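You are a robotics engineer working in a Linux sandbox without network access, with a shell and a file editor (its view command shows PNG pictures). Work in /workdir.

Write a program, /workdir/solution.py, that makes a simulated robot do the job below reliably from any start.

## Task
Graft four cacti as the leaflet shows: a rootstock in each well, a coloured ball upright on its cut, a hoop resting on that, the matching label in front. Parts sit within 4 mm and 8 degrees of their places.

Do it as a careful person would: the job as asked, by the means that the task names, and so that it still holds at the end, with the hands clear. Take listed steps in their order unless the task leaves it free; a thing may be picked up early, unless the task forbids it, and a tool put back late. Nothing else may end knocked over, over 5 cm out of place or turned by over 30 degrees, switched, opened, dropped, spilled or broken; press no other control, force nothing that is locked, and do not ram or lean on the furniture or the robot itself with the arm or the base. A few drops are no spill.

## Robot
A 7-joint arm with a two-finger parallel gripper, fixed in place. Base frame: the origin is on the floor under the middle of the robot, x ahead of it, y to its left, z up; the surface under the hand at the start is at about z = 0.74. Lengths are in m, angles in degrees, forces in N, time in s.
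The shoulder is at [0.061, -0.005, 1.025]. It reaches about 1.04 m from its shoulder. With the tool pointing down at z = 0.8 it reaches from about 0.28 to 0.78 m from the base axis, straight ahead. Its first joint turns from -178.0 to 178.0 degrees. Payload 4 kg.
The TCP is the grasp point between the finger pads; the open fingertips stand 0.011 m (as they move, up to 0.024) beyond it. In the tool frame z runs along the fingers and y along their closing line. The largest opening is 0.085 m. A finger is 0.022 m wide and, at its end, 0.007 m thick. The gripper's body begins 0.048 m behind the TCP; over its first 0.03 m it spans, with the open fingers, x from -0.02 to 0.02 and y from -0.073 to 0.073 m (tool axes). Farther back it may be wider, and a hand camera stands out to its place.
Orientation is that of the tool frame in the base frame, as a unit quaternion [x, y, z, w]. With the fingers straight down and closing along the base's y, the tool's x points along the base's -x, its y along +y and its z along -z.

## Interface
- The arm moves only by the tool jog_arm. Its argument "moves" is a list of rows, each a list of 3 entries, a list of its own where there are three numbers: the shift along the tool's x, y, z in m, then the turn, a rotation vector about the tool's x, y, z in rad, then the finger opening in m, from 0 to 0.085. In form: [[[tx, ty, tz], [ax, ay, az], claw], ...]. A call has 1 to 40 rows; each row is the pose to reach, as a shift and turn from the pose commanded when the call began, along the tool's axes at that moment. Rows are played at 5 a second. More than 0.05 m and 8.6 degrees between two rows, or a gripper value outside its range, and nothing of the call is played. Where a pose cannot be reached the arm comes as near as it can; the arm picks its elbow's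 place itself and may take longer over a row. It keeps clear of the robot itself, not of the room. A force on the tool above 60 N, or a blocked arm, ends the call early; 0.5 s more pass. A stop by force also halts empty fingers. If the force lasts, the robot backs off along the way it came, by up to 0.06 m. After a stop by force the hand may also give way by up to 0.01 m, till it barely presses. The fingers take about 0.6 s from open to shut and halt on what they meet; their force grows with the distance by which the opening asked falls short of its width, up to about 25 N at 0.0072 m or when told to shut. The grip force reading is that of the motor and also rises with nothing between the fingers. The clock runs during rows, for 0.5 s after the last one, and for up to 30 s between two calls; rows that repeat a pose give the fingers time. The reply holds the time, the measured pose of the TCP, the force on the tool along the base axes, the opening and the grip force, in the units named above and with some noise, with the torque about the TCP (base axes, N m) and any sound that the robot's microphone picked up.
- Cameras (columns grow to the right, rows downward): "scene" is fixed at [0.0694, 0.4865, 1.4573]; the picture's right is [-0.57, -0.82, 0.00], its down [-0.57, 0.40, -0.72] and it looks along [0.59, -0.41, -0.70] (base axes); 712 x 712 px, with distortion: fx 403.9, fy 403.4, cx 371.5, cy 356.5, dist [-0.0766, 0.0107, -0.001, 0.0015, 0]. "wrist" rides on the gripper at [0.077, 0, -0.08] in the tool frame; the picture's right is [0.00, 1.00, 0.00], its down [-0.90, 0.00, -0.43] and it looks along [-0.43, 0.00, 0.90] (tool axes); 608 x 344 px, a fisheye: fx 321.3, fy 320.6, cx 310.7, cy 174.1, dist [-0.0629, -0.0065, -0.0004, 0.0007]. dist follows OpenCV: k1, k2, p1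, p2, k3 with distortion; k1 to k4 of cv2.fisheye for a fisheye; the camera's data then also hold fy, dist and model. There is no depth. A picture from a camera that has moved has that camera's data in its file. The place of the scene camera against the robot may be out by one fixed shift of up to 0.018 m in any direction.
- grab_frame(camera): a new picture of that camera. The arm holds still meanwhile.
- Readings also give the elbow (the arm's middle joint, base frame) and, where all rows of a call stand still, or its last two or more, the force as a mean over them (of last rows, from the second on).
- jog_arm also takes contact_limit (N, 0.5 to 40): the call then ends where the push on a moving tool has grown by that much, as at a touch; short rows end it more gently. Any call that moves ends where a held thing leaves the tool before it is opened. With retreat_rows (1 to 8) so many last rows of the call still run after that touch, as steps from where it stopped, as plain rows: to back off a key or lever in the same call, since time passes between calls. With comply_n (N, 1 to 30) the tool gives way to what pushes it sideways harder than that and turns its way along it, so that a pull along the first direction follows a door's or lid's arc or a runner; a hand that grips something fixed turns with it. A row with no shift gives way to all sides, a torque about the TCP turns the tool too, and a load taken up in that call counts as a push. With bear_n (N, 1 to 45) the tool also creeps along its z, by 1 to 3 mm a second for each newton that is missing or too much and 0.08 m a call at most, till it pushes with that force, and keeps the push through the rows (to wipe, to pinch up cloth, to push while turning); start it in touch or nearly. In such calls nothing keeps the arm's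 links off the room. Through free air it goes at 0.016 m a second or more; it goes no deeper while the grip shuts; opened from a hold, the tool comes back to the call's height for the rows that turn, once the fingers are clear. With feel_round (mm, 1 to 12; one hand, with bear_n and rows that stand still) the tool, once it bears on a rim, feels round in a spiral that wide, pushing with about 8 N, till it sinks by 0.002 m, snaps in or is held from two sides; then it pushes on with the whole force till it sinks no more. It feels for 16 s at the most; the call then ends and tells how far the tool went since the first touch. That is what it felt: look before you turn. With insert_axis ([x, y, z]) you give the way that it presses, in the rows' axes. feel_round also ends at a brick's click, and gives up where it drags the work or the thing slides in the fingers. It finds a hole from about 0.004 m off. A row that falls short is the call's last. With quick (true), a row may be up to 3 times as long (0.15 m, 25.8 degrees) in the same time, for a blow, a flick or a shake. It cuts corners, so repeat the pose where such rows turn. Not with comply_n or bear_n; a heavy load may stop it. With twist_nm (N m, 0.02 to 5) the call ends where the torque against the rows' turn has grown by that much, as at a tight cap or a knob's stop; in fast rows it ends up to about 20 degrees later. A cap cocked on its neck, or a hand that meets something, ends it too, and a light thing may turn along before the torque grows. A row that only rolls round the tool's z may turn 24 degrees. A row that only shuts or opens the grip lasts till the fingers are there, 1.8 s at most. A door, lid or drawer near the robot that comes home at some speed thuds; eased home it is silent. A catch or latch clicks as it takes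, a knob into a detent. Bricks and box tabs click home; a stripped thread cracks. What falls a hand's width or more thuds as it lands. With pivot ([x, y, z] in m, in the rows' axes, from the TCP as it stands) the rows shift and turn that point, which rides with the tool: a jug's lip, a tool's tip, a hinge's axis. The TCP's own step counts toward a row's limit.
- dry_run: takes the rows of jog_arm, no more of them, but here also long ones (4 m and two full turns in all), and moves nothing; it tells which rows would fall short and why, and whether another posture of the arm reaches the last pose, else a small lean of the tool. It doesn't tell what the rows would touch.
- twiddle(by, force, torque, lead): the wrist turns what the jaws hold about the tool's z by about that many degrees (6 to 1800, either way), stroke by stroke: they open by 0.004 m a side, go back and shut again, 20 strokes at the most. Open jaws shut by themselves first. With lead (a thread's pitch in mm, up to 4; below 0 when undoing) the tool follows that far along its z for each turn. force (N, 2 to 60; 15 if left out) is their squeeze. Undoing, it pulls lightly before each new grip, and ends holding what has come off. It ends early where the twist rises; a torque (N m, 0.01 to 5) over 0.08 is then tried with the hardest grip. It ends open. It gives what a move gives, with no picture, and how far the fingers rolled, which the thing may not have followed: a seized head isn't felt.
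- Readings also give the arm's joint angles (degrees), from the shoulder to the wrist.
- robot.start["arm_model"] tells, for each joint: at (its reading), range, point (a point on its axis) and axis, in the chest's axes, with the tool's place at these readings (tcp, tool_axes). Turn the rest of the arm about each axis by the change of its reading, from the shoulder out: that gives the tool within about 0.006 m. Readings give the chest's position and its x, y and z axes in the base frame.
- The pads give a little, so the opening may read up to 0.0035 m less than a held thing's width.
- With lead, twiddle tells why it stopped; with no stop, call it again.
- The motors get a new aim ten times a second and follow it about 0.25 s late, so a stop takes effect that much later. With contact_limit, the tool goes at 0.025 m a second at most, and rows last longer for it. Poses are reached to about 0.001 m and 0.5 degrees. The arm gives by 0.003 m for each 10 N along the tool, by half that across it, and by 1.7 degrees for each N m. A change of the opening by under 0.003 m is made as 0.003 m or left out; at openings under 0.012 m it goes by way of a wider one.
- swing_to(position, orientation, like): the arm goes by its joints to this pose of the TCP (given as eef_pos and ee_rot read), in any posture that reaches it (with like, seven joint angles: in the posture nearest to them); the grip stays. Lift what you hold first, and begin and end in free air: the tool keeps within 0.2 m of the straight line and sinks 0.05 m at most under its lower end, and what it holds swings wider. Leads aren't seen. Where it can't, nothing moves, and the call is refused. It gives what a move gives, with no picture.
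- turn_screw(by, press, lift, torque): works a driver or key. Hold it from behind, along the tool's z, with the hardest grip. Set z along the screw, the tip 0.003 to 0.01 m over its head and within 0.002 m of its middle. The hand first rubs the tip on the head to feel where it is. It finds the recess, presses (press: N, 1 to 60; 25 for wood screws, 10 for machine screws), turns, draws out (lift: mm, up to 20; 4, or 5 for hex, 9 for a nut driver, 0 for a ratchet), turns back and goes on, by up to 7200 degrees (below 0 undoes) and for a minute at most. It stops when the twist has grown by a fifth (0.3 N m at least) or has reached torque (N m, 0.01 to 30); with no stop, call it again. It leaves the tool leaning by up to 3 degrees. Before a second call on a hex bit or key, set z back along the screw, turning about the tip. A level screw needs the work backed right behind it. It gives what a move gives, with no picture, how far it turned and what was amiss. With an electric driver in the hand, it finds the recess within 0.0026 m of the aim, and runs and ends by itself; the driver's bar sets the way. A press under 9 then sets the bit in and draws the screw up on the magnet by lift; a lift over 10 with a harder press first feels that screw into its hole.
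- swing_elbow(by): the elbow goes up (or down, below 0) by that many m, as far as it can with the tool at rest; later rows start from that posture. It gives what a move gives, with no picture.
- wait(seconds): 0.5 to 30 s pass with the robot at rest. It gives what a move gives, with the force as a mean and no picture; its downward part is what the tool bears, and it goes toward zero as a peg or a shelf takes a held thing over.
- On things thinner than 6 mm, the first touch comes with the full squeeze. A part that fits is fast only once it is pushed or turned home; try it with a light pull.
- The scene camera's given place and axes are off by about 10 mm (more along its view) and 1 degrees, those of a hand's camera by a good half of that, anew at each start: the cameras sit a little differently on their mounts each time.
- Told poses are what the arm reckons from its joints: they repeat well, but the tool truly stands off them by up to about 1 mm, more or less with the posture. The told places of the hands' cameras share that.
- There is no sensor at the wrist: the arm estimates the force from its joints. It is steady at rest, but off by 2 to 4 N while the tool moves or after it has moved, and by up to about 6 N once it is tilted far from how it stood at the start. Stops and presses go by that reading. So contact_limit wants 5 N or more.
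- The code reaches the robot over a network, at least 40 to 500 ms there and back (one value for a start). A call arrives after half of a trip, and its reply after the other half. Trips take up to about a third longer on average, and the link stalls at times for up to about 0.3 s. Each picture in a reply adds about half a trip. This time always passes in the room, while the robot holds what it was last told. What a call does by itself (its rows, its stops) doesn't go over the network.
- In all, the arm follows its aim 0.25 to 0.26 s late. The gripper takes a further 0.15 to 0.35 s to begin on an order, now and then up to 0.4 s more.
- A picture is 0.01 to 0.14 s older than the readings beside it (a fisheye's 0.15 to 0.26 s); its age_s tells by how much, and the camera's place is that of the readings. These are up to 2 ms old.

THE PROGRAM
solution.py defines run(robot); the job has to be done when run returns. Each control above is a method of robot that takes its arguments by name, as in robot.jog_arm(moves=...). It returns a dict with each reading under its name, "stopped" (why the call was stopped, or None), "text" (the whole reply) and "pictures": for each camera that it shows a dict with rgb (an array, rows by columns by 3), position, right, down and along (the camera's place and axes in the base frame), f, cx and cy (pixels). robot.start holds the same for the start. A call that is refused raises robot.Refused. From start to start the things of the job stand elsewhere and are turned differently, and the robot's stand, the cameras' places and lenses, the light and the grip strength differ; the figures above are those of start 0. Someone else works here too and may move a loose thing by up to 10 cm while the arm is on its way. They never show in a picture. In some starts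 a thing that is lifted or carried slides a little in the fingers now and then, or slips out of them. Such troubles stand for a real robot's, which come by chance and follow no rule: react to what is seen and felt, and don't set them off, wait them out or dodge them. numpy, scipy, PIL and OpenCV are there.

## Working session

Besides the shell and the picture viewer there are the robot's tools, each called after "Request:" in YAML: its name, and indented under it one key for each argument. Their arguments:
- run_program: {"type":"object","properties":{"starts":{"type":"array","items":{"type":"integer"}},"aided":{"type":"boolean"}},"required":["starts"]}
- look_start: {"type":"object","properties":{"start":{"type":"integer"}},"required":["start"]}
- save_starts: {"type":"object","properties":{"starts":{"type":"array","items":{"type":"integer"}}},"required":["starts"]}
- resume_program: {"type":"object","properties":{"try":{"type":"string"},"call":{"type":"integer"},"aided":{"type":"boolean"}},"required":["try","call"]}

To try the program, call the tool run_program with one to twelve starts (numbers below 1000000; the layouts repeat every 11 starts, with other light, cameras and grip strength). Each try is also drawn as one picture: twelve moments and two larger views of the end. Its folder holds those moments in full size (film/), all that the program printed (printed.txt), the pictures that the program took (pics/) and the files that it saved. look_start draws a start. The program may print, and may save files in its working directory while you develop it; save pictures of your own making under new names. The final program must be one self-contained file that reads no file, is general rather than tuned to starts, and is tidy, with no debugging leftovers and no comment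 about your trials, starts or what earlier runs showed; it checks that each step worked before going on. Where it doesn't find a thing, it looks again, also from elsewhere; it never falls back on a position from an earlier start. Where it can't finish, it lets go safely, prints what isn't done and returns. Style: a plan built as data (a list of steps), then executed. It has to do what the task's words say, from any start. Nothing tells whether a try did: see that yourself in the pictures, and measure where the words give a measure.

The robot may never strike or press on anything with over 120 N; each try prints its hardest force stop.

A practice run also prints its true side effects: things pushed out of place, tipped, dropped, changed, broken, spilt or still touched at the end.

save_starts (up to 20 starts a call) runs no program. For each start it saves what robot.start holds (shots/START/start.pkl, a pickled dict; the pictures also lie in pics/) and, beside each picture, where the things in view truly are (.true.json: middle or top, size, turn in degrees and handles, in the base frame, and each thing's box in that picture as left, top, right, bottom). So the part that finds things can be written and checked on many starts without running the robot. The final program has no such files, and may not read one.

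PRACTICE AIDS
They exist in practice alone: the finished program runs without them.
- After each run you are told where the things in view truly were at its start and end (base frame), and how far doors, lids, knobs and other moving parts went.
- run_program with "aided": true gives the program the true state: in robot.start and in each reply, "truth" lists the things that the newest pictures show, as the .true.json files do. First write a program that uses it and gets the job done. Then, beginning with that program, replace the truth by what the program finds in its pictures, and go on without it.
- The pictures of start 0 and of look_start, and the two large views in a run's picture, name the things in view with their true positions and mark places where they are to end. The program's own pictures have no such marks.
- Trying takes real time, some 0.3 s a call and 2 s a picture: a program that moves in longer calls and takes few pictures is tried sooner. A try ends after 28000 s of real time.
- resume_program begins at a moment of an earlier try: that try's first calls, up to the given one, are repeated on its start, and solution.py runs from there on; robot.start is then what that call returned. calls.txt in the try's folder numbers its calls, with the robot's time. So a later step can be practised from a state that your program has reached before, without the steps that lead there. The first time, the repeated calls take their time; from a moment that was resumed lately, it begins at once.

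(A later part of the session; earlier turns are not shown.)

View /workdir/v/z2.png

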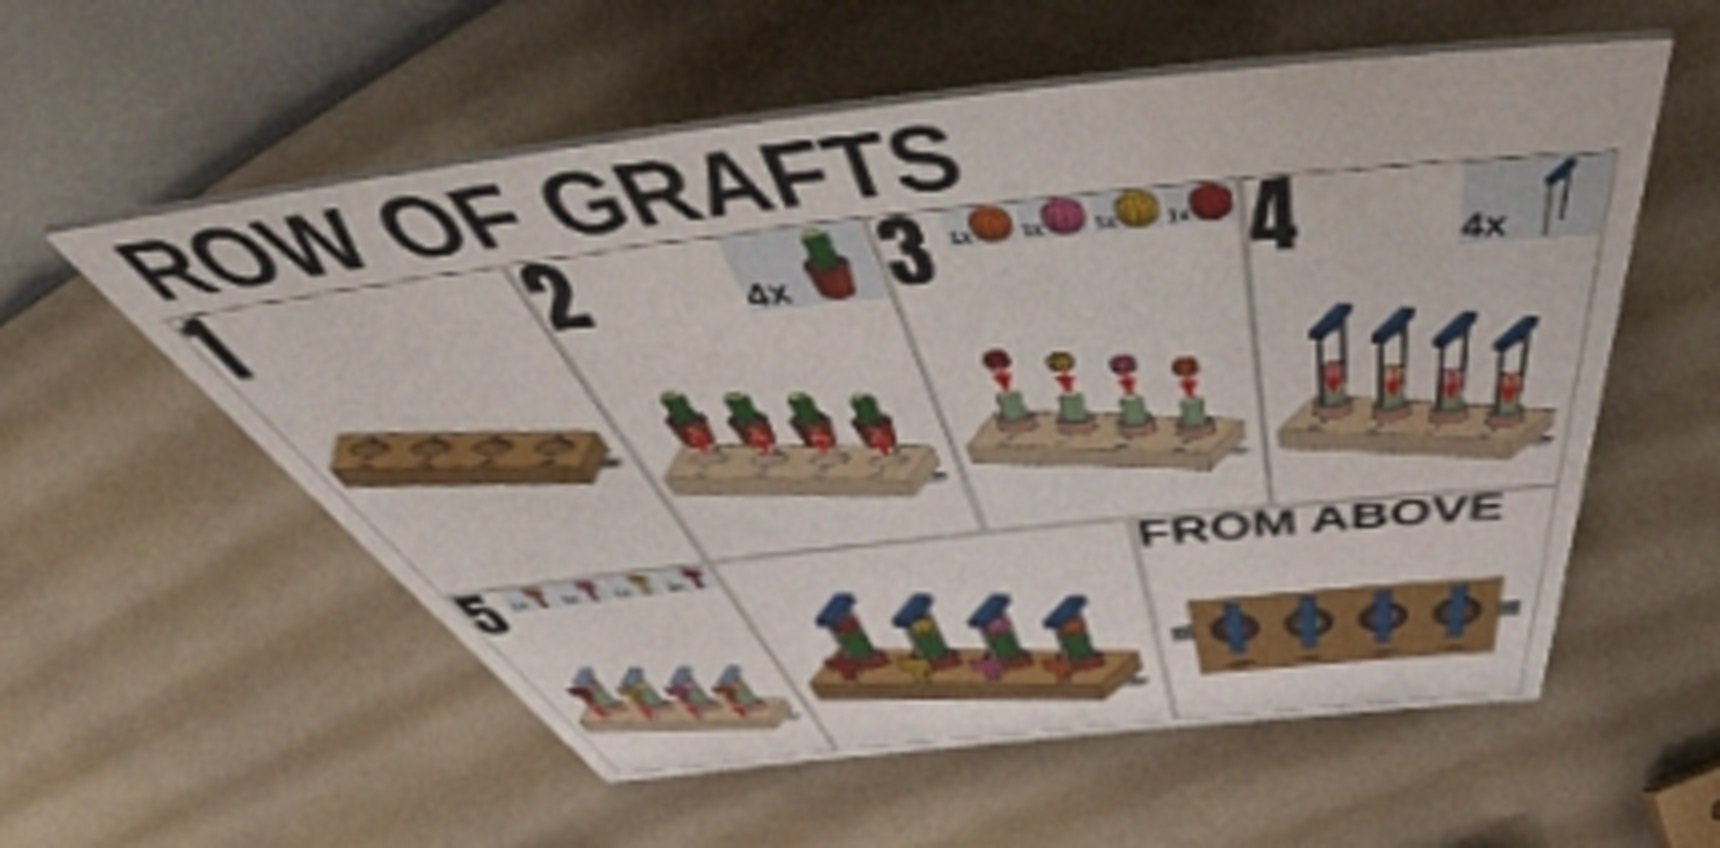

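```bash
cd /workdir; mkdir -p dev; cat > dev/base.py <<'EOF'
import pickle, time
import numpy as np, cv2
from scipy.spatial.transform import Rotation as Rot

def tool_axes(yaw, tilt=0.0):
    """camera towards -heading; fingers lean towards heading by tilt"""
    return (Rot.from_euler('z', yaw, degrees=True) * Rot.from_euler('y', 180 - tilt, degrees=True)).as_matrix()

class Arm:
    def __init__(s, robot):
        s.robot = robot; s.last = robot.start; s.claw = 0.085; s.n = 0; s.log = []
    @property
    def p(s): return np.array(s.last['eef_pos'])
    @property
    def R(s): return Rot.from_quat(s.last['ee_rot']).as_matrix()
    def rows(s, p, R, claw, step=0.04):
        d = s.R.T @ (np.asarray(p) - s.p); a = Rot.from_matrix(s.R.T @ R).as_rotvec()
        n = int(max(1, np.ceil(np.linalg.norm(d) / step), np.ceil(np.degrees(np.linalg.norm(a)) / 8)))
        return [[list(map(float, d * k / n)), list(map(float, a * k / n)), claw] for k in range(1, n + 1)]
    def go(s, p, R=None, claw=None, step=0.04, hold=1, **kw):
        if R is None: R = s.R
        if claw is not None: s.claw = claw
        rows = s.rows(p, R, s.claw, step)
        rows += [rows[-1]] * hold
        s.last = s.robot.jog_arm(moves=rows, **kw)
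        e = s.p - p; a = np.degrees(Rot.from_matrix(s.R @ R.T).as_rotvec())
        print('go', np.round(p, 4), 'err', np.round(e * 1000, 1), np.round(a, 2), 'q', s.last['joint angles'], 'F', s.last['wrist_force'], 'op', s.last['opening'], s.last['grasp_force'], s.last['stopped'], 't', s.last['clock'], list(s.last['pictures']))
        return s.last
    def snap(s, cam='wrist'):
        r = s.robot.grab_frame(camera=cam)
        s.log.append((dict(s.last, pictures=None), r))
        pickle.dump(s.log, open('log.pkl', 'wb'))
        return r
EOF
cat dev/base.py > solution.py; cat >> solution.py <<'EOF'
def run(robot):
    a = Arm(robot)
    print(robot.start.get('truth'))
    R = tool_axes(-13)
    r = a.go([0.62, -0.2, 1.0], R); print(r['text'], r.keys())
    r = a.snap(); print(r['text'], r.keys())
    a.go([0.62, -0.2, 0.9], R); a.snap()
    a.go([0.62, -0.25, 0.82], R); a.snap()
    a.go([0.60, -0.25, 0.80], R); a.snap()
    a.go([0.70, -0.25, 1.0], tool_axes(-13, 20)); a.snap()
    a.go([0.75, -0.25, 0.95], tool_axes(-13, 30)); a.snap()
    a.go([0.50, -0.47, 1.0], R); a.snap()
    a.go([0.52, -0.48, 0.93], R); a.snap()
    a.go([0.43, -0.46, 0.93], tool_axes(-13, 20)); a.snap()
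    a.go([0.42, -0.46, 0.84], tool_axes(-13, 30)); a.snap()
    a.go([0.45, -0.3, 0.95], tool_axes(-13, 0))
    r = robot.dry_run(moves=a.rows([0.58, -0.3, 0.9], tool_axes(-103, 30), 0.085)); print(r)
    r = robot.dry_run(moves=a.rows([0.65, 0.1, 0.9], tool_axes(-13, 0), 0.085)); print(r)
    r = robot.dry_run(moves=a.rows([0.65, -0.1, 0.9], tool_axes(-13, 0), 0.085)); print(r)
    a.last = robot.swing_to(position=[0.56, -0.25, 0.98], orientation=list(Rot.from_matrix(tool_axes(-103, 30)).as_quat()), like=[-20, 30, 0, 80, 0, 70, 100]); print(a.last['text'])
    a.go([0.57, -0.34, 0.86], tool_axes(-103, 40)); a.snap(); a.snap('scene')
    a.go([0.56, -0.2, 0.98], tool_axes(-103, 0))
    a.go([0.55, 0.1, 0.98], tool_axes(-90, 0)); a.snap()
    a.go([0.56, 0.15, 0.82], tool_axes(-90, 0)); a.snap()
    a.go([0.577, 0.21, 0.80], tool_axes(-90, 35)); a.snap()
    a.go([0.58, 0.3, 0.9], tool_axes(-90, 35))
    a.go([0.70, 0.3, 0.83], tool_axes(-90, 40)); a.snap(); a.snap('scene')
    a.go([0.70, 0.3, 0.9], tool_axes(-90, 0))
    a.go([0.714, 0.18, 0.88], tool_axes(-90, 0)); a.snap()
EOF
```

```text
(no output)
```

Request:
run_program:
  starts: [0]
  aided: true

```text
start 0: the program ran to its end; ended at 50 s after 42 calls; force stops 0; side effects: none; picture: runs/003_start0/film.png
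truly, at the start (base frame, m): potted rootstock middle [0.776, -0.052, 0.785], turned -69.0 degrees; red cactus ball middle [0.553, 0.107, 0.753], turned -122.0 degrees; grafting hoop middle [0.553, -0.415, 0.812], turned -13.0 degrees; red plant label middle [0.455, -0.442, 0.782], turned -103.0 degrees; potted rootstock middle [0.714, 0.206, 0.785], turned -80.0 degrees; yellow cactus ball middle [0.619, 0.06, 0.753], turned -114.0 degrees; grafting hoop middle [0.542, -0.464, 0.812], turned -13.0 degrees; yellow plant label middle [0.432, -0.539, 0.782], turned -103.0 degrees; potted rootstock middle [0.782, 0.088, 0.785], turned -95.0 degrees; pink cactus ball middle [0.577, 0.167, 0.753], turned -79.0 degrees; grafting hoop middle [0.53, -0.513, 0.812], turned -13.0 degrees; pink plant label middle [0.466, -0.393, 0.782], turned -103.0 degrees; potted rootstock middle [0.842, 0.152, 0.785], turned -110.0 degrees; orange cactus ball middle [0.538, 0.05, 0.753], turned -127.0 degrees; grafting hoop middle [0.519, -0.561, 0.812], turned -13.0 degrees; orange plant label middle [0.443, -0.49, 0.782], turned -103.0 degrees
truly, at the end (base frame, m): potted rootstock middle [0.776, -0.052, 0.785], turned -69.0 degrees; red cactus ball middle [0.553, 0.107, 0.753], turned -122.0 degrees; potted rootstock middle [0.714, 0.206, 0.785], turned -80.0 degrees; yellow cactus ball middle [0.619, 0.06, 0.753], turned -114.0 degrees; potted rootstock middle [0.782, 0.088, 0.785], turned -95.0 degrees; pink cactus ball middle [0.577, 0.167, 0.753], turned -79.0 degrees; potted rootstock middle [0.842, 0.152, 0.785], turned -110.0 degrees; orange cactus ball middle [0.538, 0.05, 0.753], turned -127.0 degrees; grafting hoop middle [0.519, -0.561, 0.812], turned -13.0 degrees
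nk plant label', 'centre': [0.466, -0.393, 0.782], 'size': [0.034, 0.002, 0.064], 'yaw': -103.0, 'tilt': 0, 'foot_top_z': [0.75, 0.814]}, {'name': 'potted rootstock', 'centre': [0.842, 0.152, 0.785], 'size': [0.05, 0.05, 0.09], 'yaw': -110.0, 'tilt': 0, 'foot_top_z': [0.74, 0.83]}, {'name': 'orange cactus ball', 'centre': [0.538, 0.05, 0.753], 'size': [0.03, 0.03, 0.026], 'yaw': -127.0, 'tilt': 0, 'foot_top_z': [0.74, 0.766]}, {'name': 'grafting hoop', 'centre': [0.519, -0.561, 0.812], 'size': [0.092, 0.022, 0.136], 'yaw': -13.0, 'tilt': 2, 'foot_top_z': [0.744, 0.88]}, {'name': 'orange plant label', 'centre': [0.443, -0.49, 0.782], 'size': [0.034, 0.002, 0.064], 'yaw': -103.0, 'tilt': 0, 'foot_top_z': [0.75, 0.814]}], 'pictures': {}}
clock: 32.1
eef_pos: [0.5602, -0.25, 0.9803]
ee_rot: [0.757, 0.6, -0.201, 0.162]
wrist_force: [0.3, 1.6, -0.9]
moment: [-0.4, 0.0, -0.05]
opening: 0.0852
grasp_force: 0.1
joint angles: [-0.7, 37.0, 18.0, 75.2, 20.5, 69.2, 84.5]
elbow: [0.314, -0.0092, 1.36]
chest position: [-0.0001, -0.0001, 1.0249]
chest axes: [[1.0, 0.0, 0.0], [0.0, 1.0, 0.0], [0.0, 0.0, 1.0]]
go [ 0.57 -0.34  0.86] err [-0.4 -0.7 -0.8] [ 0.08  0.41 -0.12] q [-3.0, 52.2, 22.6, 77.5, 28.1, 53.4, 76.8] F [-1.8, 2.2, 0.8] op 0.0852 0.1 None t 33.7 []
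go [ 0.56 -0.2   0.98] err [-1.2  0.7  0.6] [-0.13 -0.39  0.5 ] q [-21.4, 33.5, 1.0, 72.3, -0.6, 73.8, 99.9] F [-1.0, -1.0, -1.2] op 0.0852 0.1 None t 36.2 []
go [0.55 0.1  0.98] err [ 1.4  0.4 -0.1] [-0.24  0.08 -0.32] q [8.4, 29.4, -4.9, 79.8, 2.7, 71.1, 76.1] F [-0.6, -0.2, -0.5] op 0.0852 0.0 None t 38.7 []
go [0.56 0.15 0.82] err [-0.6  0.3 -0.3] [0.16 0.16 0.16] q [14.4, 42.7, -3.5, 88.2, 2.9, 49.3, 71.3] F [0.2, -0.7, -1.1] op 0.0852 0.0 None t 40.8 []
go [0.577 0.21  0.8  ] err [0.1 0.4 0.7] [ 0.13  0.   -0.  ] q [41.5, 63.3, 11.6, 57.6, 18.1, 80.8, 49.4] F [-0.7, 0.4, 0.2] op 0.0852 0.1 None t 42.8 []
go [0.58 0.3  0.9 ] err [0.2 0.2 0.1] [ 0.2  -0.08  0.02] q [44.6, 68.7, 11.2, 25.6, 17.0, 108.1, 53.8] F [-0.7, 2.2, -0.4] op 0.0852 0.2 None t 44.7 []
go [0.7  0.3  0.83] err [-96.9   0.2  55.6] [ 3.75 -0.15  0.06] q [42.0, 79.1, 12.7, 4.8, 17.9, 118.1, 58.3] F [-0.9, 1.3, 0.0] op 0.0852 0.1 None t 45.8 []
go [0.7 0.3 0.9] err [ 0.  -1.  -0.2] [0.08 0.24 0.16] q [24.7, 70.2, -2.3, 12.3, 2.0, 97.7, 64.9] F [-0.8, 0.3, -1.3] op 0.0852 0.1 None t 48.1 []
go [0.714 0.18  0.88 ] err [-0.3 -0.5  0.5] [ 0.32 -0.16 -0.  ] q [14.2, 60.4, -3.4, 37.7, 2.7, 81.8, 73.8] F [-1.0, 1.4, -0.8] op 0.0852 0.1 None t 49.8 []
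```

```bash
cd /workdir; ls runs/003_start0 runs/003_start0/pics; sed -e "s/'truth': \[.*\]}\]/TRUTH/" runs/003_start0/printed.txt | cut -c1-900 | sed -n 2,42p; cat > dev/mont.py <<'EOF'
import sys,cv2,numpy as np,glob
def mont(files,out,cols=2,scale=1.5):
    ims=[cv2.imread(f) if isinstance(f,str) else f for f in files]
    ims=[cv2.resize(i,None,fx=scale,fy=scale,interpolation=cv2.INTER_CUBIC if scale>1 else cv2.INTER_AREA) for i in ims]
    for i,f in zip(ims,files):
        if isinstance(f,str): cv2.putText(i,f.split('/')[-1][:-4],(60,18),0,0.5,(255,255,0),1)
    while len(ims)%cols: ims.append(np.zeros_like(ims[0]))
    cv2.imwrite(out,np.vstack([np.hstack(ims[i:i+cols]) for i in range(0,len(ims),cols)]))
if __name__=='__main__':
    mont(sys.argv[4:],sys.argv[1],int(sys.argv[2]),float(sys.argv[3]))
EOF
F=(runs/003_start0/pics/*wrist.png); python3 dev/mont.py v/m1.png 2 1.6 ${F[@]:1:6}; python3 dev/mont.py v/m2.png 2 1.6 ${F[@]:7:6};  python3 dev/mont.py v/m3.png 2 1.6 ${F[@]:13:4}
```

```text
runs/003_start0:
calls.txt
film
film.png
log.pkl
pics
printed.txt
solution.py

runs/003_start0/pics:
000_scene.json
000_scene.png
000_wrist.json
000_wrist.png
002_wrist.json
002_wrist.png
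004_wrist.json
004_wrist.png
007_wrist.json
007_wrist.png
009_wrist.json
009_wrist.png
011_wrist.json
011_wrist.png
013_wrist.json
013_wrist.png
016_wrist.json
016_wrist.png
018_wrist.json
018_wrist.png
020_wrist.json
020_wrist.png
023_wrist.json
023_wrist.png
031_wrist.json
031_wrist.png
032_scene.json
032_scene.png
035_wrist.json
035_wrist.png
038_wrist.json
038_wrist.png
040_wrist.json
040_wrist.png
043_wrist.json
043_wrist.png
045_scene.json
045_scene.png
048_wrist.json
048_wrist.png
go [ 0.62 -0.2   1.  ] err [-0.1 -0.1 -0.2] [-0.1   0.13  0.03] q [-7.0, 43.5, 30.6, 53.9, -20.4, 87.1, -161.7] F [0.6, 0.0, -1.9] op 0.0852 0.0 None t 2.0 []
clock: 2.0
eef_pos: [0.6199, -0.2001, 0.9998]
ee_rot: [0.113, 0.994, -0.001, -0.001]
wrist_force: [0.6, 0.0, -1.9]
moment: [0.08, -0.02, -0.11]
opening: 0.0852
grasp_force: 0.0
joint angles: [-7.0, 43.5, 30.6, 53.9, -20.4, 87.1, -161.7]
elbow: [0.349, -0.0421, 1.3279]
joints allow a turn about the tool's z of: [20.0, -360.0]
chest position: [-0.0001, -0.0001, 1.0249]
chest axes: [[1.0, 0.0, 0.0], [0.0, 1.0, 0.0], [0.0, 0.0, 1.0]] dict_keys(['stopped', 'text', 'clock', 'eef_pos', 'ee_rot', 'wrist_force', 'moment', 'opening', 'grasp_force', 'joint angles', 'elbow', "joints allow a turn about the tool's z of", 'chest position', 'chest axes', 'truth', 'pictures'])
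taken dict_keys(['stopped', 'text', 'taken', 'truth', 'pictures'])
go [ 0.62 -0.2   0.9 ] err [-0.4  0.6 -0.4] [-0.1   0.13 -0.21] q [-5.7, 47.4, 29.7, 65.8, -22.4, 72.3, -159.2] F [-1.3, -0.3, -0.9] op 0.0852 0.0 None t 3.6 []
go [ 0.62 -0.25  0.82] err [ 1.1 -0.3  0.4] [ 0.32 -0.27 -0.21] q [-11.6, 54.8, 27.9, 65.7, -25.4, 65.1, -153.3] F [-1.3, -0.7, -1.2] op 0.0852 0.1 None t 5.2 []
go [ 0.6  -0.25  0.8 ] err [-0.2 -0.2 -0.3] [-0.11  0.01  0.37] q [-11.3, 54.1, 27.6, 72.0, -25.6, 59.8, -150.7] F [-0.7, 0.8, -1.3] op 0.0852 0.2 None t 6.3 []
go [ 0.7  -0.25  1.  ] err [0.1 0.1 0.2] [ 0.11  0.04 -0.16] q [-9.9, 41.8, 28.5, 60.2, -26.8, 63.7, -156.2] F [-0.7, 0.2, -0.5] op 0.0852 0.0 None t 8.5 []
go [ 0.75 -0.25  0.95] err [ 0.1 -0.1 -0.4] [-0.1   0.4   0.24] q [-9.7, 44.5, 24.6, 68.2, -32.7, 43.9, -150.6] F [0.6, 1.5, -0.1] op 0.0852 0.0 None t 9.9 []
go [ 0.5  -0.47  1.  ] err [-1.2  0.8 -1.5] [ 0.3  -0.38 -0.1 ] q [-39.0, 52.2, 29.5, 35.8, -23.5, 95.5, -137.3] F [-0.4, 0.6, -1.2] op 0.0852 0.0 None t 12.8 []
go [ 0.52 -0.48  0.93] err [ 0.3 -0.9 -0.1] [-0.13 -0.1   0.03] q [-38.2, 57.5, 29.1, 37.5, -24.2, 88.7, -137.7] F [-0.8, 0.6, -1.8] op 0.0852 0.0 None t 14.2 []
go [ 0.43 -0.46  0.93] err [0.1 0.6 0.4] [-0.24 -0.04 -0.22] q [-45.0, 34.7, 22.2, 85.9, -35.2, 52.6, -111.4] F [-0.4, 0.0, -0.5] op 0.0852 0.0 None t 16.1 []
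go [ 0.42 -0.46  0.84] err [ 0.  -0.6 -0.4] [-0.01  0.25  0.26] q [-61.8, 40.0, 3.3, 99.5, -52.8, 31.8, -85.0] F [0.0, -0.9, 0.1] op 0.0852 0.2 None t 17.9 []
go [ 0.45 -0.3   0.95] err [-0.1  0.9  0.7] [ 0.2  -0.25 -0.21] q [-12.6, 33.0, 41.2, 86.5, -23.0, 69.1, -135.7] F [-0.3, -1.2, -1.4] op 0.0852 0.1 None t 20.0 []
{'stopped': None, 'text': 'would fall short: row 9, 10, 11, 12 (row 9: joint 7 at its end (1 is at the shoulder); short by 0.009 m and 6.0 degrees; another posture of the arm reaches the last pose)', 'would fall short': 'row 9, 10, 11, 12 (row 9: joint 7 at its end (1 is at the shoulder); short by 0.009 m and 6.0 degrees; another posture of the arm reaches the last pose)', TRUTH, 'pictures': {}}
{'stopped': None, 'text': 'every row is in reach', 'every row is in reach': '', TRUTH, 'pictures': {}}
{'stopped': None, 'text': 'every row is in reach', 'every row is in reach': '', TRUTH, 'pictures': {}}
clock: 32.1
eef_pos: [0.5602, -0.25, 0.9803]
ee_rot: [0.757, 0.6, -0.201, 0.162]
wrist_force: [0.3, 1.6, -0.9]
moment: [-0.4, 0.0, -0.05]
opening: 0.0852
grasp_force: 0.1
joint angles: [-0.7, 37.0, 18.0, 75.2, 20.5, 69.2, 84.5]
elbow: [0.314, -0.0092, 1.36]
chest position: [-0.0001, -0.0001, 1.0249]
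chest axes: [[1.0, 0.0, 0.0], [0.0, 1.0, 0.0], [0.0, 0.0, 1.0]]
go [ 0.57 -0.34  0.86] err [-0.4 -0.7 -0.8] [ 0.08  0.41 -0.12] q [-3.0, 52.2, 22.6, 77.5, 28.1, 53.4, 76.8] F [-1.8, 2.2, 0.8] op 0.0852 0.1 None t 33.7 []
go [ 0.56 -0.2   0.98] err [-1.2  0.7  0.6] [-0.13 -0.39  0.5 ] q [-21.4, 33.5, 1.0, 72.3, -0.6, 73.8, 99.9] F [-1.0, -1.0, -1.2] op 0.0852 0.1 None t 36.2 []
go [0.55 0.1  0.98] err [ 1.4  0.4 -0.1] [-0.24  0.08 -0.32] q [8.4, 29.4, -4.9, 79.8, 2.7, 71.1, 76.1] F [-0.6, -0.2, -0.5] op 0.0852 0.0 None t 38.7 []
```

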